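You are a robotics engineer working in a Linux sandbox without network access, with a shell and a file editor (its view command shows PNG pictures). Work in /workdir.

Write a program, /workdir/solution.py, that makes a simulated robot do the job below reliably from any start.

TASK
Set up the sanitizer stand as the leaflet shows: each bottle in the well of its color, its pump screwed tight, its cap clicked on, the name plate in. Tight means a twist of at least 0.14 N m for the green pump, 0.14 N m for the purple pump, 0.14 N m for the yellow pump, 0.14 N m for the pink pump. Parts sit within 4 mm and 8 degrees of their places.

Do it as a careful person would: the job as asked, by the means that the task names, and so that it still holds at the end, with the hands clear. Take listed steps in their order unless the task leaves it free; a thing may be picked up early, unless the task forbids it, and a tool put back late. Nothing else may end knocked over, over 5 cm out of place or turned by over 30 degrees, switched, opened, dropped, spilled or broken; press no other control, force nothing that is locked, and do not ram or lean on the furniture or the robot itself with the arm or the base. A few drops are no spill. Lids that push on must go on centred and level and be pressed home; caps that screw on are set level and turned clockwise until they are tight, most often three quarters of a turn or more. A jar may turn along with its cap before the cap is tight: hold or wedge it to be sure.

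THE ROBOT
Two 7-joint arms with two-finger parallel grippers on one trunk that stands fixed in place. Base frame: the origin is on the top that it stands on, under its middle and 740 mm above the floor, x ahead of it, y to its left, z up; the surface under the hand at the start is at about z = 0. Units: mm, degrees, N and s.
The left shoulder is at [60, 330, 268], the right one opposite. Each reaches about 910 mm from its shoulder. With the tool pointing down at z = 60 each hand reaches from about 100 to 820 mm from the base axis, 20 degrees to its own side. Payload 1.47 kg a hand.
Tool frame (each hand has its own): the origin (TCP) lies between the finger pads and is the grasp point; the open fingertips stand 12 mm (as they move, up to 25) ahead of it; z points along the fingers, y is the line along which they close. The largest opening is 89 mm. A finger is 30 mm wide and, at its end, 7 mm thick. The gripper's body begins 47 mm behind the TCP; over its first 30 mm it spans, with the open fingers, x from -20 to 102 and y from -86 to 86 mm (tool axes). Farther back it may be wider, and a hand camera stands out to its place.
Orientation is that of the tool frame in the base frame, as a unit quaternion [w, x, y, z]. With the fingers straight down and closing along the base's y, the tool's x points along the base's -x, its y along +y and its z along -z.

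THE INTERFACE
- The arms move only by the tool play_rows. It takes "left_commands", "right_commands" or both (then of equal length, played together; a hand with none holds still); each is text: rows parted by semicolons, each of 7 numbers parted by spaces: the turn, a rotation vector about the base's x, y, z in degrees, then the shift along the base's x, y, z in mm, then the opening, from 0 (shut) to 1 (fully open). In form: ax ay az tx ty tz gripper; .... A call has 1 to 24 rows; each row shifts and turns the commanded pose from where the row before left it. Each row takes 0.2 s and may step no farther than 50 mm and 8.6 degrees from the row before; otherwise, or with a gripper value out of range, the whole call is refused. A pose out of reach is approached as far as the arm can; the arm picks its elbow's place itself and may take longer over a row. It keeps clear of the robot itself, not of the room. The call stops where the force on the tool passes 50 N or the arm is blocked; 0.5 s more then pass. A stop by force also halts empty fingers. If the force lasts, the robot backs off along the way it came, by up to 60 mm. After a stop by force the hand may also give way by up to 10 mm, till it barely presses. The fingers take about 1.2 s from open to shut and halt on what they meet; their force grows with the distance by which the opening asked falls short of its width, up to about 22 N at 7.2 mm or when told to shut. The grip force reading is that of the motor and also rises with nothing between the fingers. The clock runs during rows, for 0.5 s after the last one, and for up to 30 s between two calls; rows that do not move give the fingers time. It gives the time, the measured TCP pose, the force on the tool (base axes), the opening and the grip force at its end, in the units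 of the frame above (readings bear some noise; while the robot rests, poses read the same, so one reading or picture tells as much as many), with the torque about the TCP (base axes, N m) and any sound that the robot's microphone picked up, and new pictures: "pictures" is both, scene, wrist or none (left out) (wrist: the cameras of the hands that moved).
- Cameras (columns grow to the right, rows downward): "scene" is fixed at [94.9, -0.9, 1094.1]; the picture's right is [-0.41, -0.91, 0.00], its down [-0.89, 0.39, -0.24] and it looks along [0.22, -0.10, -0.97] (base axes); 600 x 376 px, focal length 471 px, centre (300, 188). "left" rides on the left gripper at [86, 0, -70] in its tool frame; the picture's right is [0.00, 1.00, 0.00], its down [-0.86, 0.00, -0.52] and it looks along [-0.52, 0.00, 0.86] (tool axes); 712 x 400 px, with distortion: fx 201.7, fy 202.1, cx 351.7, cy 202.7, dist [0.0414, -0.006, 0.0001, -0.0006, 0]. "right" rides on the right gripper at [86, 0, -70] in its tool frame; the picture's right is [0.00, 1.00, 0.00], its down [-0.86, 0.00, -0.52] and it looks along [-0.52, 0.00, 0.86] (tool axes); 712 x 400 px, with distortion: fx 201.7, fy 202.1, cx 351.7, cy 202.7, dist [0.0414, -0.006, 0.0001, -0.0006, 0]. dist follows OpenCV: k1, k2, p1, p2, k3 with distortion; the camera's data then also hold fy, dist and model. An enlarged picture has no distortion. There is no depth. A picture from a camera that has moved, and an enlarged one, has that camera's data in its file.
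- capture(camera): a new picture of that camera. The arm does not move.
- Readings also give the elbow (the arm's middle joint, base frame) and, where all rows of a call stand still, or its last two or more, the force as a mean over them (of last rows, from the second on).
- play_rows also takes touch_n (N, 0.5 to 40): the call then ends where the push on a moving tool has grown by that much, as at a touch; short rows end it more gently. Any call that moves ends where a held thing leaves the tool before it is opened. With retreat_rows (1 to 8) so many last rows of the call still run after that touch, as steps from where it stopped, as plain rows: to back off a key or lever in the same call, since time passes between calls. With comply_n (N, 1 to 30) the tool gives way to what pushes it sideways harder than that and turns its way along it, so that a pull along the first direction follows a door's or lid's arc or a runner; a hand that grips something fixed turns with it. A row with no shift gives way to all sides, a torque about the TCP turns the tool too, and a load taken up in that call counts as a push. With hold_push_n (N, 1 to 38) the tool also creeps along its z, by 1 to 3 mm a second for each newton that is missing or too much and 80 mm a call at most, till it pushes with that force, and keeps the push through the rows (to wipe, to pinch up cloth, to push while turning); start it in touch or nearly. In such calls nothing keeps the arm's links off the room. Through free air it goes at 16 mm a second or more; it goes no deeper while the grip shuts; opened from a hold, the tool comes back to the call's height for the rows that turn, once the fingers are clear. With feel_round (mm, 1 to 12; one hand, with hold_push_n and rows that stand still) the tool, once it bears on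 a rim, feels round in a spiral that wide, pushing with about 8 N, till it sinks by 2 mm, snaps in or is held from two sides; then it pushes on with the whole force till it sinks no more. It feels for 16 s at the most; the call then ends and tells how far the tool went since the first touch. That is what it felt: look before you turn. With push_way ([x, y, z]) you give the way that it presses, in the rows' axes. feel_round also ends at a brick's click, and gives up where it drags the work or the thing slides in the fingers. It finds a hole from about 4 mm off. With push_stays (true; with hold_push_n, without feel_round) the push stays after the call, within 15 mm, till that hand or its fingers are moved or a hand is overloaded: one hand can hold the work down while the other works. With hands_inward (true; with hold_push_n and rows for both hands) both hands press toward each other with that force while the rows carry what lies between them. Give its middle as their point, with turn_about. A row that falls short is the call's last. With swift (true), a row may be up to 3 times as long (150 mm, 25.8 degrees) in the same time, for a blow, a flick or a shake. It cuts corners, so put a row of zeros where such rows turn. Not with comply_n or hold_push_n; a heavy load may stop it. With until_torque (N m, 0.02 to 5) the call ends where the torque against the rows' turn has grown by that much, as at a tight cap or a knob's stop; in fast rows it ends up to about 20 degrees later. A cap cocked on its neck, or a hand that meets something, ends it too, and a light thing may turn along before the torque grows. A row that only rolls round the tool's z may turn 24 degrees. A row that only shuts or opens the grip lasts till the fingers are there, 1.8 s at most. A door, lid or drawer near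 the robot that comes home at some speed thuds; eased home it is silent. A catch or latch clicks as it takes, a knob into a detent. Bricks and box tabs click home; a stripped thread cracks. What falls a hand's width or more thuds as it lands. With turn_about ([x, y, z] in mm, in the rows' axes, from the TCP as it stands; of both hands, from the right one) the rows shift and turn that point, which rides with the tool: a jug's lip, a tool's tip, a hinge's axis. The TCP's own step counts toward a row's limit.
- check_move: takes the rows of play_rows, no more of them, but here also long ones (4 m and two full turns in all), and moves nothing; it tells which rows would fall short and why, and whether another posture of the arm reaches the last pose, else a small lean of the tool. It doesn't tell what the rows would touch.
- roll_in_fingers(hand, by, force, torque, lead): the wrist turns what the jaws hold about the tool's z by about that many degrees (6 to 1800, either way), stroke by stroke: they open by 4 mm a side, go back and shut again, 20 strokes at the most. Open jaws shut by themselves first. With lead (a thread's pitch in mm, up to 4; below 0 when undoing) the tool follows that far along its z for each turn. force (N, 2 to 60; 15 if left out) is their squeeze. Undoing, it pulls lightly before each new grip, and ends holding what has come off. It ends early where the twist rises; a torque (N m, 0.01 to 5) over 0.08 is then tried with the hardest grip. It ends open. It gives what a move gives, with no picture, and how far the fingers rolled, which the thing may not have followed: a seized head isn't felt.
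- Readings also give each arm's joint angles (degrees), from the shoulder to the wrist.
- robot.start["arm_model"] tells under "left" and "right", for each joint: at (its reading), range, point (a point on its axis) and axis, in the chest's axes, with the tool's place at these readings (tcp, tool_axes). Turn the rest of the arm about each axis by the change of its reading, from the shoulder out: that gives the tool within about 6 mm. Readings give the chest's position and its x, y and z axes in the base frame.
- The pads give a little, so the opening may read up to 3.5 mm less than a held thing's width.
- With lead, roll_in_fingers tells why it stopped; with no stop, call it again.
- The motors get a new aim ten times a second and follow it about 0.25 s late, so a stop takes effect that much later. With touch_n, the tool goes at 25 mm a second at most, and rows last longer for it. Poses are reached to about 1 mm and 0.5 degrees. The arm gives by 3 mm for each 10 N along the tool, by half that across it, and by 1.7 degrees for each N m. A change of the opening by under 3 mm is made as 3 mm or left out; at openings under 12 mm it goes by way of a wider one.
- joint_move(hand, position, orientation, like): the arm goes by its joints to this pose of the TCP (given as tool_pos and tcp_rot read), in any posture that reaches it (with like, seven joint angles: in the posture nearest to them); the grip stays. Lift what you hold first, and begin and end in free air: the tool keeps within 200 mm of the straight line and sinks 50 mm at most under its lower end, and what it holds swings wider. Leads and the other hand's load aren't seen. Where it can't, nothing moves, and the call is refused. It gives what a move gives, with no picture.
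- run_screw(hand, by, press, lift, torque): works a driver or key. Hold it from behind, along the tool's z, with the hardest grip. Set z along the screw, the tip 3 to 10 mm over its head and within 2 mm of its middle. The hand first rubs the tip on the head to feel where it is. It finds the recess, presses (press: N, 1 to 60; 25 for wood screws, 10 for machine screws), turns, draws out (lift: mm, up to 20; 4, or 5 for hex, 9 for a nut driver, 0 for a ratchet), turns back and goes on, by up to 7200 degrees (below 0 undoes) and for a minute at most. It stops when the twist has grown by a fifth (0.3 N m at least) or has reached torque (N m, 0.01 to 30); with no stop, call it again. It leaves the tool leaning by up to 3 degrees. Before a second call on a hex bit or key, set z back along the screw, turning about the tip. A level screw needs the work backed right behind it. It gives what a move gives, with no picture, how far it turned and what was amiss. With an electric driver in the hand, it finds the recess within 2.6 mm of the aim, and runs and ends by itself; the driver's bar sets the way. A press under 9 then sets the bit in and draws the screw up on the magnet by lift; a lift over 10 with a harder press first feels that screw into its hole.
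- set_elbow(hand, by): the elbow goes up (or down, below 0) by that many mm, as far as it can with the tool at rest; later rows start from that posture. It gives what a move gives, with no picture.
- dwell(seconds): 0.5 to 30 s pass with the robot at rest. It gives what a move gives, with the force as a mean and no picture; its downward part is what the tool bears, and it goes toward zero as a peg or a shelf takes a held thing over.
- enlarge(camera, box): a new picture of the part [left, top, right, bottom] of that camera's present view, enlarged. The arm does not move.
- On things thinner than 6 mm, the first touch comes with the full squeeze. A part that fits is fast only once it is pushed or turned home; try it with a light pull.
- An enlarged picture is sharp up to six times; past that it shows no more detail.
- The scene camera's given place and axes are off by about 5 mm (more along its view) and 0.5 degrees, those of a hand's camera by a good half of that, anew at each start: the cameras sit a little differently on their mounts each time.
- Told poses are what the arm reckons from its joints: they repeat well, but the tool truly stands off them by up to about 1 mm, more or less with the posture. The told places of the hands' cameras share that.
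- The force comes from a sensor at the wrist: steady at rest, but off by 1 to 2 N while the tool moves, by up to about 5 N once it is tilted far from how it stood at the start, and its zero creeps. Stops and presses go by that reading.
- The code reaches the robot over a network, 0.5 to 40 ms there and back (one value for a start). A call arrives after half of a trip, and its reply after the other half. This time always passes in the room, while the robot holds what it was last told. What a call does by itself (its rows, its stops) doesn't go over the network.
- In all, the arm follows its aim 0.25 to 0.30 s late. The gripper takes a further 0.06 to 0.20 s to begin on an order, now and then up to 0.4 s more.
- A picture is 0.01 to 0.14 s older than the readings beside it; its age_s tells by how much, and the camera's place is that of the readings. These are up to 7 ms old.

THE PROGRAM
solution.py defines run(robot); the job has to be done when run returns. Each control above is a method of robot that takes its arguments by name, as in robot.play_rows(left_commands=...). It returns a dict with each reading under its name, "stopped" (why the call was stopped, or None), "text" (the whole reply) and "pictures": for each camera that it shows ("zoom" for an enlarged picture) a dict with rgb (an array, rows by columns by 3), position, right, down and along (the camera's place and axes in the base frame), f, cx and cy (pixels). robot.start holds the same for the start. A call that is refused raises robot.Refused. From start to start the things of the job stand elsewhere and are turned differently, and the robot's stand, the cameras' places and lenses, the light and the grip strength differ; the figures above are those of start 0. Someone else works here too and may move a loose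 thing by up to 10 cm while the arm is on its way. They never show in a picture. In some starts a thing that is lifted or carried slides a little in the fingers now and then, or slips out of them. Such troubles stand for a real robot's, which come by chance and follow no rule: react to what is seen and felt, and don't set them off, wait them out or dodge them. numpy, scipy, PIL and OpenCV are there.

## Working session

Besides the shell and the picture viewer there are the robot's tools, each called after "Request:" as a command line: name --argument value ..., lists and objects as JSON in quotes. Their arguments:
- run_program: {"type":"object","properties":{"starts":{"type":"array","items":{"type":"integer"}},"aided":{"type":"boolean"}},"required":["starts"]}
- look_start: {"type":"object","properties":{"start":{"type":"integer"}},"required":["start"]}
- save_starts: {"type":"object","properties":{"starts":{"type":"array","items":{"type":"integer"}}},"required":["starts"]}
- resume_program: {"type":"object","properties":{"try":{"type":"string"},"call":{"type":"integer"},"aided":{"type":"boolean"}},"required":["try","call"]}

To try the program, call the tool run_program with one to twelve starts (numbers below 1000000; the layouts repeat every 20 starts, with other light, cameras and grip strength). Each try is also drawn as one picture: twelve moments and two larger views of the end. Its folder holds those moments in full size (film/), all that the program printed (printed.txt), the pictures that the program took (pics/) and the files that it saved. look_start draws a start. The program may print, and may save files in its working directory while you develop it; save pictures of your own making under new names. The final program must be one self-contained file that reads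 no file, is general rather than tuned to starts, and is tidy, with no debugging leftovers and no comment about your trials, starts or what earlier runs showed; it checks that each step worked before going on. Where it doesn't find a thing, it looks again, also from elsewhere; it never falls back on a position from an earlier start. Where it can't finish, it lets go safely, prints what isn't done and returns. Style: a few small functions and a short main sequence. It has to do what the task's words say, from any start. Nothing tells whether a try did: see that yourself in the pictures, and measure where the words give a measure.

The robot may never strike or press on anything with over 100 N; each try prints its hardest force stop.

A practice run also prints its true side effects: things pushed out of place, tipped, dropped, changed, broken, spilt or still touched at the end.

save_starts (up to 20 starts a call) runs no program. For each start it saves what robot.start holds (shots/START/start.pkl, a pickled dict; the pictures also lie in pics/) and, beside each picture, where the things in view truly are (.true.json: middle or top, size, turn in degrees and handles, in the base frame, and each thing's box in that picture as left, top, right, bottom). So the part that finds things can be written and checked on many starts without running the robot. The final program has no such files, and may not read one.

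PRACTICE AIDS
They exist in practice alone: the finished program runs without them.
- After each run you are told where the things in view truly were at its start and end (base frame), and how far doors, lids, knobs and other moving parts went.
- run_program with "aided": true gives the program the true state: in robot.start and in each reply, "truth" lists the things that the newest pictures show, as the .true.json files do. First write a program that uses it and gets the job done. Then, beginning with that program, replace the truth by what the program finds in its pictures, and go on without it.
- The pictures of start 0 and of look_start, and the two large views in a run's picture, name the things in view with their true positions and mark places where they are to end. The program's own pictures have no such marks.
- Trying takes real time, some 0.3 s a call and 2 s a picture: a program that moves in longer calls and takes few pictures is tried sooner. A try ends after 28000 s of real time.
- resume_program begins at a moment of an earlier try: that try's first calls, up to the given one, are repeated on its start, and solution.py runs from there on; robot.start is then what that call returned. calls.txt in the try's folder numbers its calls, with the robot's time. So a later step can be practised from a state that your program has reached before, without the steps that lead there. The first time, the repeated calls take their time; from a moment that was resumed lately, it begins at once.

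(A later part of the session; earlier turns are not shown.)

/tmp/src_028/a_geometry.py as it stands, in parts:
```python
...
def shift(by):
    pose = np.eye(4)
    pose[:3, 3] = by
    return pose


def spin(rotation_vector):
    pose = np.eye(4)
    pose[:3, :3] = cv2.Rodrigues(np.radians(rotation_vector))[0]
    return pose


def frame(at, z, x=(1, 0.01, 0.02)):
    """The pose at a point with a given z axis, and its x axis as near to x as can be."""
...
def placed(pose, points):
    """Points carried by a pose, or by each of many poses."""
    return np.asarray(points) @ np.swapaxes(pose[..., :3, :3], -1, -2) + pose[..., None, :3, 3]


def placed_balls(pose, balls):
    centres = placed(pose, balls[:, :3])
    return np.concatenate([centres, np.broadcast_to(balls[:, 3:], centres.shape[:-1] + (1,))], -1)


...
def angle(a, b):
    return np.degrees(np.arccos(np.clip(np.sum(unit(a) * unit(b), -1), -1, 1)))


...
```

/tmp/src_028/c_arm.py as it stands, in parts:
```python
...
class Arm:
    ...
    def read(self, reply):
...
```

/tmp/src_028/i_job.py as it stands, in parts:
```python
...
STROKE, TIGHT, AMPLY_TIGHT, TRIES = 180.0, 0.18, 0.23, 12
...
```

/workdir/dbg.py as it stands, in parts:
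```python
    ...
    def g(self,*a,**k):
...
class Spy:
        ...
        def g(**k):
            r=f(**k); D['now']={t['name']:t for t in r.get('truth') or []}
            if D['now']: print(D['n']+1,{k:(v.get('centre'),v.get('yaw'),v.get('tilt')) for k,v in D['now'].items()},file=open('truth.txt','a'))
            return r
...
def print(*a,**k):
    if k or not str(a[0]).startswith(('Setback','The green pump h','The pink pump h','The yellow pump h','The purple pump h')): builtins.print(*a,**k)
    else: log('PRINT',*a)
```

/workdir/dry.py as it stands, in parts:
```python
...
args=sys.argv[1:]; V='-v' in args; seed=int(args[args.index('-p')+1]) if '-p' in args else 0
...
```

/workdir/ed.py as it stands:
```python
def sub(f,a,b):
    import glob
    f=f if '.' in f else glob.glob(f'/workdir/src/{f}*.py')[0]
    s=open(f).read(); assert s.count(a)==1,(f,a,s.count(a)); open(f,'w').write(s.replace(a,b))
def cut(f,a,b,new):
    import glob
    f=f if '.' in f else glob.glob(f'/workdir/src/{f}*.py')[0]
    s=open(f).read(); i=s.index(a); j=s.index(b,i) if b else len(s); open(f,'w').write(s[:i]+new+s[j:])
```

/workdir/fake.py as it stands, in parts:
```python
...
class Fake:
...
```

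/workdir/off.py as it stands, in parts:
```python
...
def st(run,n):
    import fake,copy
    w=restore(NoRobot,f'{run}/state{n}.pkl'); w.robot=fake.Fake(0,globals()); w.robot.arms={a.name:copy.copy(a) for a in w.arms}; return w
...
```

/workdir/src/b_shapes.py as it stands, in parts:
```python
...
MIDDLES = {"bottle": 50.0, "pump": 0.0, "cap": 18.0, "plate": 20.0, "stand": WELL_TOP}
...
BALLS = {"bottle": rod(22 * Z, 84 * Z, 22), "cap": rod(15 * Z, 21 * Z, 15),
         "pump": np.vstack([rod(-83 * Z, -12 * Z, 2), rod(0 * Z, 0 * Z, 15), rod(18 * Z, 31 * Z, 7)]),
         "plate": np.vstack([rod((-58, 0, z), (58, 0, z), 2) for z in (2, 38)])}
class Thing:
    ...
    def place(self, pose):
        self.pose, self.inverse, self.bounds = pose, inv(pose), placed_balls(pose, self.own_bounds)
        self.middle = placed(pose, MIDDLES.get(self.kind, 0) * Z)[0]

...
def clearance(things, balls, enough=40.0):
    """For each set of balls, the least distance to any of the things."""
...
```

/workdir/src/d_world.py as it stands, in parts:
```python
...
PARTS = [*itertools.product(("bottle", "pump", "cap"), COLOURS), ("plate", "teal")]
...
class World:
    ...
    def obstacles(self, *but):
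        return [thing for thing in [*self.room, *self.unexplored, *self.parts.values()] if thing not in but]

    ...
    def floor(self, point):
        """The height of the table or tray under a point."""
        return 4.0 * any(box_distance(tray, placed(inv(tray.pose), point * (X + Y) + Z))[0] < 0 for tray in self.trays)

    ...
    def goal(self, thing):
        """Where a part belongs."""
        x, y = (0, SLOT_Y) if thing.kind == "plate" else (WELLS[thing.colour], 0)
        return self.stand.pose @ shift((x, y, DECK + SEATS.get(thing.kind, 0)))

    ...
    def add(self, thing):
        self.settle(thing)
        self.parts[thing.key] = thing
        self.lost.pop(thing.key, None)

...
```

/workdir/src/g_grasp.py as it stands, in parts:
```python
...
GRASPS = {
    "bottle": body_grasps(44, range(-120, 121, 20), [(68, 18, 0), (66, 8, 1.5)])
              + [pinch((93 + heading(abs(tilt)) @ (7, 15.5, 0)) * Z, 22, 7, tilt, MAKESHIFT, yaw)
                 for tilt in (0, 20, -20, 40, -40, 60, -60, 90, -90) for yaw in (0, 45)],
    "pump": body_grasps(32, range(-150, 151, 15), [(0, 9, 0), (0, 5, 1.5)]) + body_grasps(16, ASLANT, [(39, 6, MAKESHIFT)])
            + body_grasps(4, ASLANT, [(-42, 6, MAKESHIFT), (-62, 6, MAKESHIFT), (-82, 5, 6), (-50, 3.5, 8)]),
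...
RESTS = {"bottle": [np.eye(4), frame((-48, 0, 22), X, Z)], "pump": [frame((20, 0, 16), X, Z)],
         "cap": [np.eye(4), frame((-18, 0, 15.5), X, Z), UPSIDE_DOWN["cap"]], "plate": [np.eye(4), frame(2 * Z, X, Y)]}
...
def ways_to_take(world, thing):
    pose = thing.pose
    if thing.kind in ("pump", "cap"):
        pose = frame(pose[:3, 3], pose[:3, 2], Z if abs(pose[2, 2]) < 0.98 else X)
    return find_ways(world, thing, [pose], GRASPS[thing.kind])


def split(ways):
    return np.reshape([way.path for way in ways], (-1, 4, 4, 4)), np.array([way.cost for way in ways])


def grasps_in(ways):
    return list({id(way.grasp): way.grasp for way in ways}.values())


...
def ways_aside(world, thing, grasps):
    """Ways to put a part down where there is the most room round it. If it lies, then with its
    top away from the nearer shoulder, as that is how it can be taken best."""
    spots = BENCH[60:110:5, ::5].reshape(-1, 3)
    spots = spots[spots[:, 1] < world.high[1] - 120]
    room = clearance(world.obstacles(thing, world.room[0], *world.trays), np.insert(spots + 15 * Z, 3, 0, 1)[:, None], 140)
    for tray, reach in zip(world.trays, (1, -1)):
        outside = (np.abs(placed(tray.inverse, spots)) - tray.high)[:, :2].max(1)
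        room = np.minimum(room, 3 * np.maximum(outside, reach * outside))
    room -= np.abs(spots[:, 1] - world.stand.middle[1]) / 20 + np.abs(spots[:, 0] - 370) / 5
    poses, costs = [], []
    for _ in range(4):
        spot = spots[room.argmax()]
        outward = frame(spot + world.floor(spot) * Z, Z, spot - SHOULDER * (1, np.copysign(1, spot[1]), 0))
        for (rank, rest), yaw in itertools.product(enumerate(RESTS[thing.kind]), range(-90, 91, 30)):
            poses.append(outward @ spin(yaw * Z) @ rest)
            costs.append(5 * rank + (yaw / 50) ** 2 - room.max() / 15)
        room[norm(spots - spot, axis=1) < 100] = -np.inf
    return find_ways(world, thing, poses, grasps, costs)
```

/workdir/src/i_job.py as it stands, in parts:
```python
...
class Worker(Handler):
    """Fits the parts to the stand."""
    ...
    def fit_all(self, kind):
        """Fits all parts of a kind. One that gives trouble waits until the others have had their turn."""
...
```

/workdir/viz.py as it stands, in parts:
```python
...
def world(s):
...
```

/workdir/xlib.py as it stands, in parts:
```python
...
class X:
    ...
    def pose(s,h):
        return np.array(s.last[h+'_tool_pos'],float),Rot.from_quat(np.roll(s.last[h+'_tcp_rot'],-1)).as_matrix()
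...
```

```bash
cd /workdir && cat src/f_look.py; echo ------; cat dry.py; echo ------; cat viz.py; echo -----; cat off.py; echo ----; cat dbg.py; echo ----; cat drop.py x2.py x1.py; cat dev.py; cat G DR
```

```text
# ---------------------------------------------------------------- looking

FINGER_BOX, NEAR_BOX, FAR_BOX = (232, 215, 472, 350), (178, 0, 534, 200), (210, 150, 494, 310)
VIEWS = np.array([frame(0 * Z, -Z, heading(yaw)) @ spin(-tilt * Y) @ shift(-CAMERA[:3, 3] - 270 * heading(180, 68))
                  for yaw in range(0, 360, 30) for tilt in (-70, -55, -22, 0, 20, 35)])


class Scout(Mover):
    """Takes the cameras to where they see well, and keeps the world up to date."""

    def __init__(self, robot):
        super().__init__(robot, World())
        self.searches = Counter()

    def picture(self, arm, box=None):
        reply = (self.robot.capture(camera=arm.name) if box is None
                 else self.robot.enlarge(camera=arm.name, box=[int(side) for side in box]))
        return Picture(next(iter(reply["pictures"].values())), arm, self.arms)

    def zoom(self, arm, points):
        """An enlarged picture that takes in the points."""
        seen = placed(inv(arm.pose @ CAMERA), points)
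        pixels = np.clip(seen[:, :2] / np.maximum(seen[:, 2:], 10) * 204 + (352, 203), 0, (712, 400))
        half = np.clip((np.ptp(pixels, axis=0) / (1.78, 1)).max() / 2 + 8, 36, 200) * np.array([1.78, 1])
        middle = np.clip((pixels.min(0) + pixels.max(0)) / 2, half, (712, 400) - half)
        return self.picture(arm, (*(middle - half), *(middle + half)))

    def arms_for(self, point):
        """The free arms, the handier one first."""
        return sorted((arm for arm in self.arms if not arm.held), key=lambda arm: -arm.side * point[1] + 100 * arm.parked)

    def park(self, arm):
        choices = list(itertools.product((60, 40, 20, 0, -20), range(0, 360, 45)))
        paths = [[frame(arm.points[0] + 320 * heading(out * arm.side) + 100 * Z, -Z, heading(yaw))]
                 for out, yaw in choices]
        self.travel(arm, paths, [-out / 20 for out, _ in choices])
        arm.parked = True

    def make_way(self, arm):
        if not (self.other(arm).parked or self.other(arm).held):
            self.park(self.other(arm))

    def view(self, arm, point, earlier=(), own=None):
        """Takes the camera to where it sees a point freely, from another side than the earlier pictures."""
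        poses, other = shift(point) @ VIEWS, self.other(arm)
        eyes, things = (poses @ CAMERA)[:, :3, 3], self.world.obstacles(own)
        costs = np.array([10 * hidden(eye, point + WAYS[::3] * (25, 25, 8), things).mean() for eye in eyes])
        sights = np.insert(np.linspace(eyes, 0.8 * point + 0.2 * eyes, 12, axis=1), 3, 10, 2)
        costs += 10 * (ball_gap(sights, np.hstack(other.balls(other.joints[None]))) < 0)
        costs += 10 * (poses[:, 2, 3] < 150)
        for picture in earlier:
            costs += np.maximum(0, 60 - angle(eyes - point, picture.eye - point)) / 10
        self.travel(arm, poses[:, None], costs)

    def survey(self):
        """Finds the walls, then passes each camera over its half of the bench and finds all the rest."""
        world, pictures = self.world, []
        for arm in self.arms:
            arm.mount = mount_by_fingers(self.picture(arm, FINGER_BOX))
            pictures += [self.picture(arm), self.picture(arm, NEAR_BOX)]
        world.find_walls(pictures)
        stations = world.low[1] + 150 + 195 * np.arange(6)
        choices = list(itertools.product((0, -40, 40, -80), (0, -25, 25)))
        for arm, y in zip(np.repeat(self.arms[::-1], 3), stations[[2, 1, 0, 5, 4, 3]]):
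            self.make_way(arm)
            with suppress(Setback):
                self.travel(arm, [[frame((400 + x, y, 290), -Z, heading(yaw))] for x, yaw in choices],
                            [abs(x) / 40 + abs(yaw) / 10 for x, yaw in choices])
                pictures += [self.picture(arm, box) for box in (NEAR_BOX, FAR_BOX, None)]
        world.find_furniture(pictures)
        world.search(PARTS, pictures)
        world.lost = {key: Thing(*key, world.trays[0].pose) for key in PARTS if key not in world.parts}
        self.sharpen(pictures)

    def sharpen(self, pictures):
        """Calibrates both cameras with views of the stand from other sides, then corrects all places."""
        world = self.world
        for arm in np.repeat(self.arms, 2):
            with suppress(Setback):
                self.make_way(arm)
                self.view(arm, world.stand.middle, [p for p in pictures if p.arm is arm][-2:], world.stand)
                pictures.append(self.picture(arm, NEAR_BOX))
        standing = [thing for thing in world.parts.values() if world.settle(thing) == STANDING]
        sharp = [picture for picture in pictures if picture.lens[0, 0] > 300]
        calibrate(self.arms, [world.stand, *standing], sharp, world.obstacles())
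        for tray in world.trays:
            world.refit(tray, sharp, STANDING)
        for thing in (thing for thing in world.parts.values() if thing not in standing):
            world.refit(thing, world.sharpest(thing.middle, pictures, thing), FREE if thing.kind == "pump" else UPRIGHT)
            world.settle(thing)

    def views_of(self, point, count):
        """Pictures of a point from several sides. After each side it yields all that it has taken."""
        pictures, arms = [], self.arms_for(point)
        while arms and len(pictures) < 2 * count:
            try:
                self.make_way(arms[0])
                self.view(arms[0], point, pictures[::2])
            except Setback:
                arms.pop(0)
            else:
                pictures += [self.picture(arms[0]), self.zoom(arms[0], point + 100 * WAYS)]
                yield pictures

    def find(self, key):
        """Looks for a lost part, first where it last was, then all over the bench."""
        world, last = self.world, self.world.lost[key]
        spots = [np.array([x, y, 20]) for x in (200, 420) for y in np.linspace(world.low[1] + 170, world.high[1] - 50, 5)]
        spots.sort(key=lambda spot: norm(spot - last.middle))
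        for spot in [np.minimum(last.middle, world.high * (X + Y) + 60 * Z), *spots]:
            for pictures in itertools.islice(self.views_of(spot, 3), 1, None):
                found = track(last, pictures[1::2], world.obstacles(), NEARBY)
                if found.quality > 0.65:
                    world.add(found.thing)
                world.search(list(world.lost), pictures, [0.65 if len(pictures) < 6 else 0.55])
                if key not in world.parts and len(pictures) == 6 and found.quality > 0.45 and found.count > 40:
                    world.add(found.thing)
                if key in world.parts:
                    return
        print(f"The {last} is nowhere to be seen.")
        self.searches[key] += 1

    def find_lost(self):
        for key in PARTS:
            if key in self.world.lost and self.searches[key] < 2:
                self.find(key)


------
# whole job on the kinematic stand-in: python3 dry.py [-v] [-p seed] layouts...
import sys,os,collections
exec(open('/workdir/off.py').read()); import fake,copy
exec('def world'+open('/workdir/viz.py').read().split('def world')[1])
args=sys.argv[1:]; V='-v' in args; seed=int(args[args.index('-p')+1]) if '-p' in args else 0
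if '-p' in args: i=args.index('-p'); del args[i:i+2]
if not V: LOG=open('/dev/null','w')
for f in glob.glob('/workdir/runs/*_start*/'):
    s=int(f.split('start')[1][:-1])%20; ss=sorted(glob.glob(f+'state*.pkl'),key=lambda x:int(x.split('state')[-1][:-4]))
    if ss and os.path.exists(f+'start.pkl') and not os.path.exists(f'/tmp/world{s}.pkl'):
        d=pickle.load(open(ss[0],'rb')); pickle.dump((d['things'],d['low'],d['high']),open(f'/tmp/world{s}.pkl','wb'))
Scout.picture=Scout.zoom=lambda *a:None; World.compare=lambda s,t,*a:(t.pose,0); World.check_near=lambda *a:None
Handler.measure_hold=lambda *a:0; Worker.review=lambda s:None; Worker.press=lambda *a:True; Worker.tighten=lambda *a:.24
grips=lambda *a:True; Worker.find=lambda s,k:s.world.add(s.world.lost[k])
_l=Handler.lower; Handler.lower=lambda s,a,p,*k:[s.glide(a,q) for q in p] and 0
_r=Worker.roll; Worker.roll=lambda s,a,t,**k:_r(s,a,t,**k) or True
N=collections.Counter(); _t=Worker.take
def take(s,t,arm,way,plan): OUT.append('%s%s%s%d%s'%(t.kind[0].upper(),t.colour[:2],arm.name[0].upper(),way.cost,'' if way.grasp.cost<4 else '*')); return _t(s,t,arm,way,plan)
Worker.take=take; _p=Worker.put_aside
def pa(s,a): OUT.append('>'); return _p(s,a)
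Worker.put_aside=pa; save=lambda w:None
import builtins
def print(*a,**k):
    if k: return builtins.print(*a,**k)
    if 'twist' not in a[0] and 'set up' not in a[0]: OUT.append('['+a[0].replace('Setback: ','')[:60 if 'Not' in a[0] else 22]+']')
for s in [int(a) for a in args if a!='-v'] or [s for s in range(20) if os.path.exists(f'/tmp/world{s}.pkl')]:
    OUT=[]; t0=time.time(); R=fake.Fake(s,globals()); w=Worker(R); w.world=world(s); w.rng=np.random.default_rng(seed)
    for kind in ("bottle","pump","cap","plate"): w.fit_all(kind)
    w.finish(); builtins.print(s,*OUT,'| sim %.0f cpu %.0f'%(R.t,time.time()-t0),flush=True)
------
def draw(pic,things,others=(),reach=3.5,crop=True,size=300,pad=25):
    im=pic.rgb[:,:,::-1].copy(); im[~pic.free]=im[~pic.free]*.6+np.array([80,0,0])
    things=things if isinstance(things,list) else [things]
    o=np.zeros(2); k=1
    if crop:
        uv=np.vstack([pic.project(placed(t.pose,np.vstack([x.corners for x in t.pieces]))) for t in things]); c=(uv.min(0)+uv.max(0))/2; h=(uv.max(0)-uv.min(0)).max()/2+pad; k=size/2/h; o=c-h
        im=cv2.warpAffine(im,np.array([[k,0,-o[0]*k],[0,k,-o[1]*k]]),(size,size),flags=cv2.INTER_CUBIC)
    for t in things:
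        e=measure([t],[pic],[x for x in [*others,*things] if x is not t],reach)
        for p,n,d,w in zip(*e):
            a=(pic.project(p)-o)*k*16; b=(pic.project(p+n*d)-o)*k*16
            if w>0: cv2.line(im,tuple(a.astype(int)),tuple(b.astype(int)),(0,255,255),1,cv2.LINE_AA,4)
            cv2.circle(im,tuple(a.astype(int)),14,(255,0,0) if w>0 else (0,0,255),-1,cv2.LINE_AA,4)
    return im
def sheet(ims,n,f='v/m.png'):
    ims=list(ims)+[np.zeros_like(ims[0])]*(-len(ims)%n); cv2.imwrite(f,np.vstack([np.hstack(ims[i:i+n]) for i in range(0,len(ims),n)]))
def load(s):
    f=sorted(glob.glob(f'/workdir/runs/01[0-3]_start{s}/shots.pkl'))[-1]; st,shots=pickle.load(open(f,'rb')); arms=[Arm(n,st) for n in('left','right')]
    def pic(d):
        for a in arms: a.joints,a.gap,a.pose=d['state'][a.name]
        p=Picture(d,arms[d['arm']=='right'],arms); p.tag=d['tag']; p.box=d['box']; p.name=d['arm']; p.tool=d['state'][d['arm']][2]; return p
    th={(t['name'],t['size'][2]>50):t for t in truth(s)}
    for d in shots:
        for t in d['truth'] or []: th.setdefault((t['name'],t['size'][2]>50),t)
    return arms,shots,pic,list(th.values())
def wire(pic,things,k=1.0,col=(0,0,255)):
    im=cv2.resize(pic.rgb[:,:,::-1],None,fx=k,fy=k,interpolation=cv2.INTER_CUBIC)
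    for t in things:
        for pc in t.pieces:
            C=placed(t.pose,pc.corners)
            if not pic.frames(C): continue
            uv=((pic.project(C)+.5)*k-.5)*16
            if len(C)==8:
                for a,b in((1,3),(3,7),(7,5),(5,1)): cv2.line(im,tuple(uv[a].astype(int)),tuple(uv[b].astype(int)),col,1,cv2.LINE_AA,4)
            else: cv2.polylines(im,[cv2.convexHull(uv.astype(np.int32))],True,col,1,cv2.LINE_AA,4)
    return cv2.resize(im,(int(712*k),int(400*k)))
def world(s):
    L,lo,hi=pickle.load(open(f'/tmp/world{s}.pkl','rb')); w=World(); w.room=[]; w.low,w.high=lo,hi
    for k,c,p in L:
        t=Thing(k,c,p)
        if (k,c) in PARTS: w.parts[k,c]=t
        else: w.room.append(t)
        if k in('rack','tray'): w.trays.append(t)
        if k in('stand','leaflet'): setattr(w,k,t)
    return w
-----
# offline header with the dev wrapper: w=st('014_start9',100); p=pk('014_start9',93)
import sys,os; sys.path.insert(0,"/workdir"); os.makedirs('/tmp/off',exist_ok=True); os.chdir('/tmp/off')
import dev; _s=dev.source()+open('/workdir/dbg.py').read(); open('/workdir/all.py','w').write(_s); exec(compile(_s,'/workdir/all.py','exec'))
LOG=sys.stdout; track=_fit; Picture.__init__=_pic
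class NoRobot: start=None
def st(run,n):
    import fake,copy
    w=restore(NoRobot,f'{run}/state{n}.pkl'); w.robot=fake.Fake(0,globals()); w.robot.arms={a.name:copy.copy(a) for a in w.arms}; return w
def pk(run,n,w=None):
    d,name,state,things=pickle.load(open(f'/workdir/runs/{run}/p{n}.pkl','rb')); d['rgb']=cv2.imdecode(d['rgb'],1)
    if w is None:
        f=f'/workdir/runs/{run}/start.pkl'
        if not os.path.exists(f): f=pickle.load(open(glob.glob(f'/workdir/runs/{run}/state*.pkl')[0],'rb'))['start']
        s=pickle.load(open(f,'rb')); arms=[Arm(x,s) for x in('left','right')]
    else: arms=w.arms
    for a in arms: a.joints,a.gap,a.pose,a.mount=state[a.name]
    p=Picture(d,arms[name=='right'],arms); p.things=[Thing(t[0].replace('robot','mast'),*t[1:]) for t in things]; p.by={(t.kind,t.colour):t for t in p.things}; p.n=n; return p
_sheet=sheet
def sheet(ims,n): _sheet(ims,n,'/workdir/v/m.png')
exec('def wire'+open('/workdir/viz.py').read().split('def wire')[1])
----
# ---- development wrapper: logs calls, fits and pictures; saves and restores state
import pickle,time,sys,os,traceback; sys.path.insert(0,"/workdir")
np.set_printoptions(precision=1,suppress=True,linewidth=200)
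import glob; exec(open('/workdir/viz.py').read().split('def load')[0])
LOG=open('log.txt','w'); ALL=open('all.txt','w'); T0=time.time(); D=dict(n=0,t=0,pics=[])
def log(*a): print('%d'%D['n'],*a,file=LOG,flush=True)
def extra(r): return ' | '.join(l for l in r['text'].split('\n') if not l.startswith(('chest','left_','right_','t:')) and 'picture' not in l and 'joints allow' not in l)
_call=Mover.call
def call(self,control,**k):
    arm=[a for a in self.arms if k.get('hand')==a.name or a.name+'_commands' in k]
    r=_call(self,control,**k); D['n']+=1; D['t']=r['t']
    if r.get('truth'): D.setdefault('truth',{}).update({t['name']:t for t in r['truth']})
    opts={a:b for a,b in k.items() if 'commands' not in a and a!='hand'}
    if arm: print(D['n'],arm[0].name[0],control[:4],*opts.values(),arm[0].pose[:3,3],'gap %.1f'%arm[0].gap,'F',arm[0].force,'T',r[arm[0].name+'_ft_torque'],extra(r)[:400],file=ALL,flush=True)
    if arm and (r['stopped'] or (set(opts)-{'touch_n'} and control!='set_elbow') or 'heard' in extra(r) or D.get('v')):
        a=arm[0]; log('  .',a.name[0],control[:4],*opts.values(),a.pose[:3,3],'gap %.1f'%a.gap,'F',a.force,'T %.2f %.2f %.3f'%tuple(r[a.name+'_ft_torque']),extra(r).replace('the force on the tool changed by as much as was asked','touch').split('; the commanded')[0][:150],r.get('heard',''))
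    return r
Mover.call=call
_pic=Picture.__init__
def pinit(self,data,arm,arms):
    _pic(self,data,arm,arms); D['n']+=1; self.n=D['n']; d=dict(data); d['rgb']=cv2.imencode('.png',data['rgb'])[1]
    pickle.dump((d,arm.name,{a.name:(a.joints,a.gap,a.pose,a.mount) for a in arms},[(t.kind,t.colour,t.pose) for t in D['w'].world.obstacles()]),open('p%d.pkl'%D['n'],'wb'))
Picture.__init__=pinit
_fit=track
def track(thing,pictures,others,*a,**k):
    r=_fit(thing,pictures,others,*a,**k); who=[f.name for f in traceback.extract_stack(limit=5)[::-1] if f.name not in('track','refit','compare')][0]
    if (who!='check' or len(pictures)==1 or r[1]<.45) and who not in('identify','strays','<listcomp>','<genexpr>','find_furniture','mount_by_fingers') and len(pictures)<=3:
        P=a[1] if len(a)>1 else np.eye(4)
        log('  fit',who,thing,'q %.2f n %d'%r[1:],difference(inv(P)@thing.pose,inv(P)@r.thing.pose),'at',r.thing.pose[:3,3],true_off(r.thing))
        for p in pictures:
            try: im=draw(p,[r.thing]+[x.at(r.thing.pose@thing.inverse@x.pose) for x in k.get('load',())],list(others)+list(k.get('load',()))[:0]); cv2.putText(im,'%d %s'%(p.n,who),(3,14),0,.5,(0,0,255)); cv2.imwrite('f%04d%s.jpg'%(p.n,thing.kind),im)
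            except Exception: pass
    return r
def traced(cls,name):
    if not hasattr(cls,name): return
    f=getattr(cls,name)
    def g(self,*a,**k):
        t0=time.time(); s=[getattr(x,'name',None) or str(x) for x in a if isinstance(x,(Thing,Arm,str)) or type(x) is tuple]
        if name=='advance': save(self)
        for x in a:
            if isinstance(x,Way): s+=['cost %.1f tilt %.0f slant %.0f'%(x.cost,angle(x.grasp.tool[:3,2],-Z),angle(x.path[0,:3,2],-Z)),x.path[0,:3,3],x.path[3,:3,3]]
        log(name,*s,'[%.0fs sim %.0f]'%(t0-T0,D['t']))
        try: return f(self,*a,**k)
        except Setback as e:
            if not hasattr(e,'told'): e.told=log('  SETBACK',name,e); save(self)
            raise
    setattr(cls,name,g)
TOP=globals().get('Worker',Handler)
for n in 'survey sharpen find take insert put_aside make_room let_go screw click review nudge advance finish'.split(): traced(TOP,n)
_init=TOP.__init__
def init(self,robot):
    D['w']=self
    if 'arm_model' in robot.start and robot.start['t']<.1: pickle.dump(robot.start,open('start.pkl','wb')); D['start']=os.getcwd()+'/start.pkl'
    _init(self,robot)
TOP.__init__=init
def save(w):
    W=w.world; pickle.dump(dict(n=D['n'],start=D['start'],things=[(t.kind,t.colour,t.pose) for t in W.obstacles()],low=W.low,high=W.high,lost=[(t.kind,t.colour,t.pose) for t in W.lost.values()],now=[(a.joints,a.gap,a.pose) for a in w.arms],parked=' '.join(a.name for a in w.arms if a.parked),
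       arms=[(a.mount,w.opening[a],a.held and (a.held.kind,a.held.colour),a.hold,a.width) for a in w.arms],rest={k:v for k,v in w.__dict__.items() if k in('done','tries','doubtful')}),open('state%d.pkl'%D['n'],'wb'))
def restore(robot,f):
    s=pickle.load(open('/workdir/runs/'+f,'rb')); now=robot.start; D['n']=s['n']; D['start']=s['start']
    class R: start=pickle.load(open(s['start'],'rb'))
    w=TOP(R); w.robot=robot; W=w.world; W.room=[]; W.low,W.high=s['low'],s['high']; w.__dict__.update({k:v for k,v in s['rest'].items() if k!='seated'}); W.lost={t[:2]:Thing(*t) for t in s.get('lost',[])}
    for k,c,p in s['things']:
        t=Thing(k.replace('robot','mast'),c,p)
        if (k,c) in PARTS: W.parts[k,c]=t
        else: W.room.append(t)
        if k in('rack','tray'): W.trays.append(t)
        if k in('stand','leaflet'): setattr(W,k,t)
    for a,(m,o,h,hold,wd) in zip(w.arms,s['arms']):
        a.mount,w.opening[a],a.held,a.hold,a.width=m,o,h and W.parts[h],hold,wd
        if now: a.read(now)
        else: a.joints,a.gap,a.pose=s['now'][a.side<0]
        a.parked=a.name in (s['parked'] or '')
    return w
NAMES={'green':'aloe','purple':'lavender','yellow':'lemon','pink':'rose'}
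def true_off(t):
    name={'bottle':'%s bottle'%NAMES.get(t.colour),'pump':'%s pump'%t.colour,'cap':'%s dust cap'%t.colour,'plate':'name plate','stand':'sanitizer stand'}.get(t.kind)
    x=D.get('now',{}).get(name)
    return '' if not x or 'centre' not in x else 'err %s'%(placed(t.pose,{'bottle':53*Z,'pump':-23.5*Z,'cap':18*Z,'plate':20*Z,'stand':np.array([0,-11,21.])}[t.kind])[0]-x['centre'])+(' tilt %s'%x['tilt'] if x.get('tilt') else '')
class Spy:
    def __init__(s,r): s.r=r
    def __getattr__(s,n):
        f=getattr(s.r,n)
        if n not in('capture','enlarge'): return f
        def g(**k):
            r=f(**k); D['now']={t['name']:t for t in r.get('truth') or []}
            if D['now']: print(D['n']+1,{k:(v.get('centre'),v.get('yaw'),v.get('tilt')) for k,v in D['now'].items()},file=open('truth.txt','a'))
            return r
        return g
_run=run
def run(robot):
    try: _run(Spy(robot))
    except Exception: log(traceback.format_exc()); raise
    finally: log('END',[time.time()-T0,D['t']])
import builtins
def print(*a,**k):
    if k or not str(a[0]).startswith(('Setback','The green pump h','The pink pump h','The yellow pump h','The purple pump h')): builtins.print(*a,**k)
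    else: log('PRINT',*a)
----

# ---- dev: lets chosen parts fall once, on their way
import random
_sweep=Mover.sweep; DROPS={}
def sweep(self,arm,way):
    if not DROPS:
        rg=random.Random(int(self.world.high[1]+self.arms[0].zero[0]*10)+DROP_SEED); DROPS[0]=0
        for kind,n in DROP_KINDS.items():
            for c in rg.sample([c for k,c in PARTS if k==kind],n): DROPS[kind,c]=rg.uniform(.05,.62)
    if arm.held and arm.held.key in DROPS and len(way)>300:
        key=arm.held.key; _sweep(self,arm,way[:int(DROPS.pop(key)*450)]); log('DROP',key,arm.held.pose[:3,3],arm.held.pose[:3,2])
        self.grip(arm,arm.width+7); self.grip(arm,0); raise Setback('dropped')
    return _sweep(self,arm,way)
Mover.sweep=sweep
DROP_SEED=0; DROP_KINDS={"bottle":2,"cap":3,"plate":1}
def run(robot):
    w=restore(robot,'024_start9/state254.pkl'); D['v']=0
    print(w.done, w.tries)
    w.done.add(('pump','yellow'))
    _t=Worker.tighten
    def t(self,arm):
        D['v']=1; r=_t(self,arm); D['v']=0; return r
    Worker.tighten=t
    for kind in ("pump", "cap"):
        w.fit_all(kind)
    D['v']=1; w.fit_all('plate'); D['v']=0
    w.review(); w.finish()
import glob,os
def source(parts=None):
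    fs=sorted(glob.glob('/workdir/src/*.py'))
    return ''.join(open(f).read() for f in fs if parts is None or os.path.basename(f)[0] in parts)
if __name__=='__main__':
    import sys
    s=source(None if sys.argv[1]=='all' else sys.argv[1])+''.join(open(f).read() for f in sys.argv[2:])
    open('/workdir/solution.py','w').write(s)
#!/bin/bash
# G run [from] [to]: log without routine lines
cd /workdir; awk -v a=${2:-0} -v b=${3:-99999} '$1+0>=a && $1+0<=b' $(ls -dt runs/*$1 | head -1)/log.txt | grep -v "play 3 0.07" | grep -v "${X:-zzzz}" | sed 's/stopped in row [0-9]* ([a-z]* hand): //; s/  */ /g; s/\[ /[/g; s/ \]/]/g; s/-0\. /0 /g; s/\. / /g; s/ T [-0-9. ]*/ /' | cut -c1-${W:-150}
#!/usr/bin/env python3
# DR run : drops and where they truly landed
import sys,glob,re,ast
N={'green':'aloe','purple':'lavender','yellow':'lemon','pink':'rose'}
for d in sorted(glob.glob('/workdir/runs/'+sys.argv[1]+'*')):
    T=[(int(l.split(' ',1)[0]),ast.literal_eval(l.split(' ',1)[1])) for l in open(d+'/truth.txt')]
    for l in open(d+'/log.txt'):
        if ' DROP ' in l:
            n=int(l.split()[0]); k,c=ast.literal_eval(re.search(r'\(.*?\)',l)[0]); name={'bottle':'%s bottle'%N.get(c),'pump':c+' pump','cap':c+' dust cap','plate':'name plate'}[k]
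            t=next((t[name] for m,t in T if m>n+2 and name in t),None)
            print(d.split('start')[1],n,c,k,re.sub(r'\.\d?| +',lambda m:' ' if m[0][0]==' ' else '',l.split(')')[1].split(']')[0]),'->',t and [[round(x) for x in t[0]],t[1],t[2]])
```

```bash
cd /workdir && sed -i "s/        t=Thing(k,c,p)/        t=Thing(k.replace('robot','mast'),c,p)/" viz.py && nproc && ls /tmp/world*.pkl | wc -l && (OMP_NUM_THREADS=1 timeout 560 python3 dry.py 0 1 2 3 4 5 6 > /tmp/d1.txt 2>&1 & OMP_NUM_THREADS=1 timeout 560 python3 dry.py 15 17 13 7 8 9 10 > /tmp/d2.txt 2>&1; wait; cat /tmp/d1.txt /tmp/d2.txt)
```

```text
2
20
0 BgrL3 BpuL4 ByeL3 BpiR5 PyeR17 PgrR10* > PpuR12* > PpiR13 PgrL9 PpuR9 CgrR4 CpuR4 CyeR4 CpiR4 PteL20 | sim 399 cpu 51
1 BgrL3 BpuL3 ByeL3 BpiL5 PgrR9 PpuR9 PyeR14 PpiR27* CgrR5 CpuR5 CyeR5 CpiR4 PteL20 | sim 366 cpu 43
2 BgrL4 BpuL4 ByeL4 PpiL-2 > BpiL9 PgrR23 PpuR10 PpiL9 PyeR15* > PyeL10 CgrR5 CpuR6 CyeR6 CpiR4 PteL17 | sim 383 cpu 69
3 BgrL4 BpuL4 ByeL3 BpiL3 PgrR22* PpuR9 PyeR14 PpiR10* > PpiL9 CgrL4 CpuR4 CyeR4 CpiR4 PteL20 | sim 364 cpu 63
4 BgrL4 BpuL3 ByeL5 BpiL5 PgrR10 PpuR8 PyeR13 PpiR12 CgrR5 CpuR6 CyeR4 CpiR5 PteL19 | sim 351 cpu 42
5 BgrL4 BpuL3 ByeL3 BpiL3 PpuR18* PpiR8 PgrL12 PyeR18* > PyeL9 CgrR6 CpuR6 CyeR8 CpiR5 PteL21 | sim 415 cpu 83
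6 BgrL4 BpuL3 ByeL3 BpiL3 PpuR14 PyeL23* PpiR12 PgrR9* > PgrL9 CgrR4 CpuR6 CyeR4 CpiR4 PteL20 | sim 356 cpu 54
15 BgrL4 BpuL4 ByeL3 BpiL3 PpuL20 PyeL9 PgrR9 > CpiL-1 > PgrL10 [there is no room for t] PpiL11* > PpiL10 CgrR5 CpuR4 CyeR5 CpiL4 PteL18 | sim 425 cpu 84
17 BgrL15* BpuL7 ByeL4 BpiL3 PgrR14 PyeR6 PpiR11 PpuR0 > PpuL10 CgrR6 CpuR4 CyeR4 CpiR9 PteL19 | sim 366 cpu 62
13 BgrL3 BpuL3 ByeL3 BpiL3 PgrL11 PpuR10 PyeR9 PpiR12 CgrL4 CpuR5 CyeR4 CpiR4 PteL19 | sim 326 cpu 44
7 BgrL3 BpuL3 ByeL3 BpiL4 PgrR18* PpuR15 PyeR20* PpiR9 CgrR6 CpuR5 CyeR5 CpiR5 PteL19 | sim 321 cpu 44
8 BgrL4 BpuL3 ByeL3 BpiL3 PgrR9 PpuR5 PyeR13 PpiL15 [the left arm has no fr] > PpiL10 CgrL5 CpuR5 CyeR5 CpiR6 PteL19 | sim 348 cpu 58
9 BgrR4 BpuL4 ByeL3 BpiR5 PgrR9 PpuR9 PyeR19* PpiR8 CgrR7 CpuR5 CyeR5 CpiR4 PteR11 | sim 350 cpu 48
10 BgrL4 BpuL3 ByeL3 BpiL5 PyeR9 PpiR23* PgrR10* > PpuR9 > PgrL9 PpuR11 CgrL4 CpuR6 CyeL4 CpiR6 PteL19 | sim 385 cpu 69
```

```bash
cd /workdir && ./DR 028; for s in 1 4 8 17; do echo s$s $(ls runs/028_start$s/state*.pkl | sed 's/.*state//; s/.pkl//' | sort -n | tr '\n' ' '); done; cat fake.py; (OMP_NUM_THREADS=1 timeout 560 python3 dry.py 11 12 14  > /tmp/d1.txt 2>&1 & OMP_NUM_THREADS=1 timeout 560 python3 dry.py 16 18 19 > /tmp/d2.txt 2>&1; wait; cat /tmp/d1.txt /tmp/d2.txt)
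```

```text
1 54 green bottle  [494 454 159 -> [[420, 413, 26], 127.0, 90]
1 96 yellow bottle  [483 257 152 -> [[481, 259, 57], 154.0, 0]
1 476 green cap  [ 479 -180 103  -> [[479, -181, 22], -103.0, 0]
1 494 purple cap  [ 256 -145 234 -> [[231, -96, 18], 76.0, 180]
1 512 yellow cap  [241 -24 234 -> [[241, -25, 18], -156.0, 0]
13 75 purple bottle  [333 272 96 -> [[334, 271, 57], -62.0, 0]
13 119 pink bottle  [270 11 160 -> [[125, 41, 22], 53.0, 90]
17 70 purple bottle  [418 58 194 -> [[418, 57, 53], -147.0, 0]
17 114 pink bottle  [ 358 -150 163 -> [[474, -279, 27], 12.0, 90]
17 261 purple cap  [523 116 265 -> [[414, 202, 19], 152.0, 90]
17 749 green cap  [ 228 -354 236 -> [[228, -354, 22], -2.0, 0]
17 875 teal plate  [253 92 245 -> [[148, 123, 12], 121.0, 100]
4 94 yellow bottle  [351 441 177 -> [[413, 400, 26], 169.0, 90]
4 151 pink bottle  [168 94 200 -> [[68, 234, 22], -156.0, 90]
4 465 green cap  [319 124 233 -> [[325, 126, 144], -93.0, 0]
4 530 purple cap  [ 153 -193 150 -> [[141, -269, 15], -104.0, 90]
4 619 teal plate  [274 232 344  -> [[401, 462, 6], 67.0, 90]
8 54 green bottle  [173 191 127 -> [[197, 262, 32], -3.0, 78]
8 73 purple bottle  [336 354 111 -> [[336, 356, 57], -112.0, 0]
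8 501 green cap  [292 140 233 -> [[269, 134, 15], 90.0, 89]
8 539 yellow cap  [ 275 -380 192 -> [[276, -380, 18], 179.0, 0]
8 557 pink cap  [ 358 -141 236 -> [[340, -108, 22], 97.0, 180]
8 842 teal plate  [247 396 156 -> [[211, 411, 13], -86.0, 111]
s1 42 56 62 85 98 104 130 154 178 257 325 398 466 478 484 496 502 514 520 530 537 558 580 588 616 636 645 651 657 663 669 675 681 687 730
s4 43 64 84 96 102 111 117 140 153 161 167 173 179 185 191 197 203 209 215 221 250 312 379 452 467 477 498 518 532 538 539 545 546 552 553 559 560 566 567 573 574 580 581 587 588 594 595 601 602 608 621 633 639 645 651 657 664 671 678 685 692 699
s8 42 56 62 75 81 91 97 122 130 137 161 184 200 205 230 295 363 426 491 503 510 523 529 541 547 559 566 573 596 618 674 676 686 693 701 708 715 724 732 743 750 759 766 775 782 791 798 807 814 823 830 844 850 856 866 874 880 888 894 902 908 915 921
s17 42 50 60 72 80 103 116 124 125 131 156 161 168 177 187 209 218 224 225 231 241 248 263 270 280 289 296 305 313 320 329 337 351 357 364 376 383 390 420 427 433 434 504 525 535 541 632 654 660 666 738 751 757 779 803 829 833 839 858 877 884 890 897 912 929 938 944 961
# kinematic stand-in for the robot, for offline planner tests
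import sys,glob,json,pickle,time; sys.path.insert(0,'/workdir')
import numpy as np
def truth(s):
    th={}
    for f in glob.glob(f'/workdir/shots/{s%20}/pics/*.true.json'):
        for t in json.load(open(f))['things']: th[t['name'],t['size'][2]]=t
    return list(th.values())
class Fake:
    class Refused(Exception): pass
    def __init__(s,n,G):
        s.G=G; s.start=pickle.load(open(f'/workdir/shots/{n}/start.pkl','rb')); s.start['truth']=truth(n); s.arms={h:G['Arm'](h,s.start) for h in('left','right')}; s.t=0; s.n=0
    def reply(s):
        r={'stopped':None,'t':s.t,'text':''}; s.n+=1
        for h,a in s.arms.items():
            r[h+'_tool_pos']=a.pose[:3,3].copy(); r[h+'_tcp_rot']=np.roll(s.G['Rotation'].from_matrix(a.pose[:3,:3]).as_quat(),1); r[h+'_joint angles']=a.joints.copy(); r[h+'_finger_gap']=a.gap; r[h+'_ft_force']=[0,0,0]; r[h+'_ft_torque']=[0,0,0]
        return r
    def play_rows(s,left_commands=None,right_commands=None,**k):
        a=s.arms['left' if left_commands else 'right']
        for row in (left_commands or right_commands).split(';'):
            v=np.array(row.split(),float); assert np.linalg.norm(v[:3])<=8.6 or np.linalg.norm(v[3:6])<1e-6, v
            assert np.linalg.norm(v[3:6])<=50
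            a.pose=s.G['moved'](a.pose,v[:6]); q,e=a.follow(a.joints[None],a.pose[None]); a.joints=q[0]; a.gap=v[6]*88.8; s.t+=.2
            if e[0]<-3: print('EASE',e,q)
        s.t+=.5; return s.reply()
    def set_elbow(s,hand,by):
        a=s.arms[hand]; a.joints=a.lift_elbow(a.joints[None],np.array([by-np.sign(by)*4.5]))[0][-1][0]; s.t+=1.2; return s.reply()
    def capture(s,camera,box=None):
        r=s.reply(); r['pictures']={camera:{}}; return r
    enlarge=capture
11 BgrR4 BpuL5 ByeL10 BpiL4 PgrL14 PpuR9 PyeR14 PpiR14 CgrR8 CpuR4 CyeR4 CpiR4 PteL20 | sim 349 cpu 47
12 BgrL4 BpuL4 ByeL3 BpiL3 PgrR9 PpuL9 PyeR13 PpiR17* > PpiL9 CgrL5 CpuR6 CyeR5 CpiR5 PteL19 | sim 377 cpu 54
14 BgrL3 BpuL3 ByeL3 BpiL3 PpuR10 PyeR14 PgrR12* > PpiL18 PgrL9 CgrL4 CpuR4 CyeL4 CpiL4 PteL18 | sim 367 cpu 58
16 BgrL4 BpuL4 ByeL3 BpiL3 PgrR15 PpuR22* PyeR23* PpiR17* > PpiL9 CgrR6 CpuR6 CyeR5 CpiL5 PteL16 | sim 374 cpu 54
18 BgrL3 BpuL4 ByeL5 BpiL4 PgrR8 PyeR11 PpiR9 PpuR14* > PpuR12 CgrR4 CpuR5 CyeR5 CpiR4 PteL20 | sim 357 cpu 51
19 BgrL4 BpuL4 ByeL3 BpiL10 PgrR23* PpuR13 PpiR12 PyeR11* > PyeL9 CgrR6 CpuR4 CyeR5 CpiR4 PteL19 | sim 372 cpu 60
```

```bash
cd /workdir && python3 - <<'E'
s=open('dry.py').read()
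s=s.replace("for s in [int(a) for a in args if a!='-v']","for s in [a if ':' in a else int(a) for a in args if a!='-v']")
s=s.replace("""    OUT=[]; t0=time.time(); R=fake.Fake(s,globals()); w=Worker(R); w.world=world(s); w.rng""","""    OUT=[]; t0=time.time()
    if type(s) is str:
        w=st(*s.split(':')); R=w.robot; w.tries.clear(); OUT+=['lost',list(w.world.lost)]
    else: R=fake.Fake(s,globals()); w=Worker(R); w.world=world(s)
    w.rng""")
s=s.replace("Handler.measure_hold=lambda *a:0","Handler.measure_hold=lambda *a:0")
open('dry.py','w').write(s)
E
(OMP_NUM_THREADS=1 timeout 560 python3 dry.py 028_start4:699 028_start1:687  > /tmp/d1.txt 2>&1 & OMP_NUM_THREADS=1 timeout 560 python3 dry.py 028_start8:921 028_start17:961 > /tmp/d2.txt 2>&1; wait; cat /tmp/d1.txt /tmp/d2.txt)
```

```text
028_start4:699 lost [('plate', 'teal')] [there is no room for t] [there is no room for t] [there is no room for t] [there is no room for t] [there is no room for t] [there is no room for t] [there is no room for t] [there is no room for t] [there is no room for t] [there is no room for t] [there is no room for t] [there is no room for t] [there is no room for t] [there is no room for t] [there is no room for t] [there is no room for t] [there is no room for t] [there is no room for t] [there is no room for t] [there is no room for t] [there is no room for t] [there is no room for t] PteL13 PteR13 [Not done: pink bottle, pink pump, purple cap, pink cap] | sim 46 cpu 14
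028_start1:687 lost [] CpuL9 > CpuL8 > CpuL8 > CpuL8 > CpuL8 > CpuL8 > CpuL8 > CpuL8 > CpuL8 > CpuL8 > CpuL9 > PteL19 [Not done: purple cap] | sim 188 cpu 127
028_start8:921 lost [('plate', 'teal')] CgrL14 CpiR9 > CpiL10 [there is no room for t] [there is no room for t] [there is no room for t] [there is no room for t] [there is no room for t] [there is no room for t] [there is no room for t] [there is no room for t] [there is no room for t] [there is no room for t] [there is no room for t] [Not done: teal plate] | sim 93 cpu 19
028_start17:961 lost [('plate', 'teal')] BpiR21* PpiL14 CpiR9 PteL11 PteR14 | sim 141 cpu 21
```

```bash
cd /workdir && cat > /tmp/t1.py <<'E'
exec(open('/workdir/off.py').read())
w=st('028_start1',687); W=w.world; t=W.parts['cap','purple']; print(t.pose)
takes=ways_to_take(W,t); 
def gi(g): return [i for i,x in enumerate(GRASPS[t.kind]) if x is g][0]
def desc(g): return (gi(g),int(round(angle(g.tool[:3,2],-Z))))
import collections
def tab(ways):
    d={}
    for x in ways: d.setdefault(desc(x.grasp),(round(x.cost,1),round((x.path[3]@inv(x.grasp.tool))[2,2],1)))
    return {k:tuple(map(float,v)) for k,v in d.items()}
print(tab(takes)); print(tab(ways_aside(W,t,grasps_in(takes))))
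E
python3 /tmp/t1.py
```

```text
[[ -0.5  -0.8   0.  398.4]
 [ -0.8   0.5   0.  318. ]
 [  0.    0.   -1.   39. ]
 [  0.    0.    0.    1. ]]
{(2, 180): (2.6, -1.0), (5, 165): (2.9, -1.0), (71, 165): (2.9, -1.0), (0, 180): (3.4, -1.0), (8, 150): (3.4, -1.0), (68, 150): (3.4, -1.0), (11, 135): (4.3, -1.0), (65, 135): (4.3, -1.0), (14, 120): (5.5, -1.0)}
{(14, 120): (1.2, 0.0), (65, 135): (2.0, 0.0), (11, 135): (3.3, 0.0), (68, 150): (4.1, -0.0), (2, 180): (4.5, -1.0), (5, 165): (4.8, -1.0), (71, 165): (4.8, -1.0), (0, 180): (4.9, -1.0), (8, 150): (5.3, -1.0)}
```

```bash
cd /workdir && python3 - <<'E'
from ed import sub
sub('g','costs.append(5 * rank + ','costs.append(5 * rank ** 2 + ')
s=open('dry.py').read()
head=s.split("for s in [a if ':'")[0]
open('dryd.py','w').write(head+'''
# synthetic drops: python3 dryd.py kind from to
kind=args[0]; order=["bottle","pump","cap","plate"]
for n in range(int(args[1]),int(args[2])):
    rg=np.random.default_rng(n); s=n%20; OUT=[]; t0=time.time(); R=fake.Fake(s,globals()); w=Worker(R); W=w.world=world(s)
    keys=[k for k in PARTS if k[0]==kind]; key=keys[rg.integers(len(keys))]
    for k in PARTS[:PARTS.index(key)]: W.parts[k].place(W.goal(W.parts[k])); w.done.add(k)
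    for k in PARTS:
        if k!=key: w.tries[k]=99
    t=W.parts[key]; a,b=t.middle.copy(),W.goal(t)[:3,3]
    while 1:
        p=a+(b-a)*rg.uniform(0,1)+rg.normal(0,60,3); p[2]=0
        rest=RESTS[kind][rg.integers(kind!='pump',len(RESTS[kind]))]
        if kind=='pump': rest=frame(16*Z,X+.16*Z*rg.integers(2),Z)
        if kind=='plate' and rg.integers(2): rest=rest@spin(180*Z)
        t.place(shift(p+W.floor(p)*Z)@spin(rg.uniform(0,360)*Z)@rest)
        if clearance(W.obstacles(t),placed_balls(t.pose,BALLS[kind]))>-1 and p[0]>60: break
    p0=t.pose.copy(); w.tries[key]=TRIES-6; w.fit_all(kind)
    builtins.print(n,'OK' if key in w.done else 'FAIL',placed(p0,MIDDLES[kind]*Z)[0].round(),p0[:3,2],*[o[:12] for o in OUT][:9],'| cpu %.0f'%(time.time()-t0),flush=True)
''')
E
(OMP_NUM_THREADS=1 timeout 570 python3 dryd.py plate 0 20  > /tmp/d1.txt 2>&1 & OMP_NUM_THREADS=1 timeout 570 python3 dryd.py bottle 0 20 > /tmp/d2.txt 2>&1; wait; cat /tmp/d1.txt /tmp/d2.txt)
```

```text
0 FAIL [105. 261.   2.] [ 0.7 -0.8  0. ] [there is no [there is no [there is no [there is no [there is no [there is no | cpu 1
1 FAIL [273. 406.   6.] [ 0.2 -1.   0. ] PteL14 [the other h > PteL14 [the other h > PteL13 [the other h > | cpu 16
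2 FAIL [261. 369.   6.] [-0.9 -0.4  0. ] PteL13 [the other h > PteL13 [the other h > PteL13 [the other h > | cpu 15
3 FAIL [ 61. 369.   2.] [-0.9  0.4  0. ] [there is no [there is no [there is no [there is no [there is no [there is no | cpu 0
4 FAIL [150. 266.   2.] [ 0.9 -0.4  0. ] [there is no [there is no [there is no [there is no [there is no [there is no | cpu 0
5 FAIL [123. 124.   2.] [-0.7  0.7  0. ] PteL8 > PteL14 [the other h > PteL14 [the other h > PteL13 | cpu 18
6 FAIL [252. 257.   6.] [-1.  0.  0.] PteL12 > PteL14 [the other h > PteL13 [the other h > PteL13 | cpu 19
7 FAIL [304. 298.   6.] [-0.3  0.9  0. ] PteL13 [the other h > PteL13 [the other h > PteL13 [the other h > | cpu 14
8 FAIL [159. 235.   2.] [-0.8  0.6  0. ] [there is no [there is no [there is no [there is no [there is no [there is no | cpu 42
9 FAIL [ 199. -131.    2.] [-1.   0.1  0. ] PteL13 [the other h > PteL13 [the other h > PteL13 [the other h > | cpu 12
10 FAIL [290. 312.   6.] [-0.1  1.   0. ] PteL14 [the other h > PteL13 [the other h > PteL13 [the other h > | cpu 10
11 FAIL [291. 276.   6.] [ 0.9 -0.4  0. ] PteL13 [the other h > PteL13 [the other h > PteL13 [the other h > | cpu 14
12 FAIL [266. 414.   6.] [0.1 1.  0. ] PteL13 [the other h > PteL13 [the other h > PteL13 [the other h > | cpu 13
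13 FAIL [117. 139.   2.] [ 0.9 -0.3  0. ] PteL15 [the other h > PteL13 [the other h > PteL13 [the other h > | cpu 17
14 FAIL [208.   4.   2.] [-1.  -0.3  0. ] PteR13 [the other h > PteR13 [the other h > PteR14 [the other h > | cpu 17
15 FAIL [306. 421.   6.] [ 0.8 -0.5  0. ] PteL13 [the other h > PteL13 [the other h > PteL13 [the other h > | cpu 10
16 FAIL [201. 422.   6.] [-0.3  1.   0. ] PteL13 [the other h > PteL13 [the other h > PteL13 [the other h > | cpu 11
17 FAIL [180.  88.   2.] [-0.  1.  0.] PteL13 [the other h > PteL13 [the other h > PteL13 [the other h > | cpu 17
18 FAIL [249.  38.   2.] [1.  0.1 0. ] PteL17 [the other h > PteL13 [the other h > PteL13 [the other h > | cpu 12
19 FAIL [257. 233.   6.] [-0.9 -0.3  0. ] PteL15 [the other h > PteL13 [the other h > PteL13 [the other h > | cpu 13
0 OK [ 132. -131.   22.] [-0.7  0.7  0. ] BpiR6 > BpiL15 | cpu 14
1 OK [217.  38.  22.] [-1.   0.3  0. ] BpuL11 | cpu 4
2 OK [180.  41.  22.] [-0.1 -1.   0. ] PpiR6 > BpiR25* [the right a > BpiR10 | cpu 17
3 OK [172.  66.  22.] [1. 0. 0.] BpiL13 | cpu 3
4 OK [381.  52.  22.] [-0.3 -1.   0. ] ByeL27* > ByeL8 | cpu 7
5 OK [326. 442.  26.] [ 0.6 -0.8  0. ] ByeL9 | cpu 3
6 OK [488. 118.  22.] [1.  0.1 0. ] BpuL7 > BpuL9 | cpu 6
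7 OK [197. -30.  22.] [-0.3  0.9  0. ] BpiR19 | cpu 3
8 OK [453. 194.  22.] [0.1 1.  0. ] ByeL10 | cpu 4
9 OK [216. -99.  22.] [0.9 0.4 0. ] BpuR31* > BpuL12 | cpu 8
10 OK [154. 201.  22.] [0.7 0.8 0. ] BpiL16* | cpu 5
11 OK [438. -55.  22.] [ 0.9 -0.4  0. ] BgrR7 > BgrL11 | cpu 4
12 OK [378. 477.  26.] [-0.9  0.5  0. ] ByeL29* | cpu 4
13 OK [171. 144.  22.] [ 1.  -0.1  0. ] BpiL1 > BpiL5 | cpu 11
14 OK [359. 290.  26.] [ 0.2 -1.   0. ] BgrL9 | cpu 2
15 OK [383. 322.  26.] [-1.   0.3  0. ] BpiL14 | cpu 5
16 OK [381. 194.  22.] [0.4 0.9 0. ] ByeL9 | cpu 5
17 OK [358. 207.  26.] [-0.8  0.7  0. ] ByeR16 | cpu 4
18 OK [426. -55.  22.] [0.7 0.7 0. ] BpiR12 | cpu 2
19 OK [452. -29.  22.] [-1.  -0.2  0. ] ByeR7 > ByeL10 | cpu 7
```

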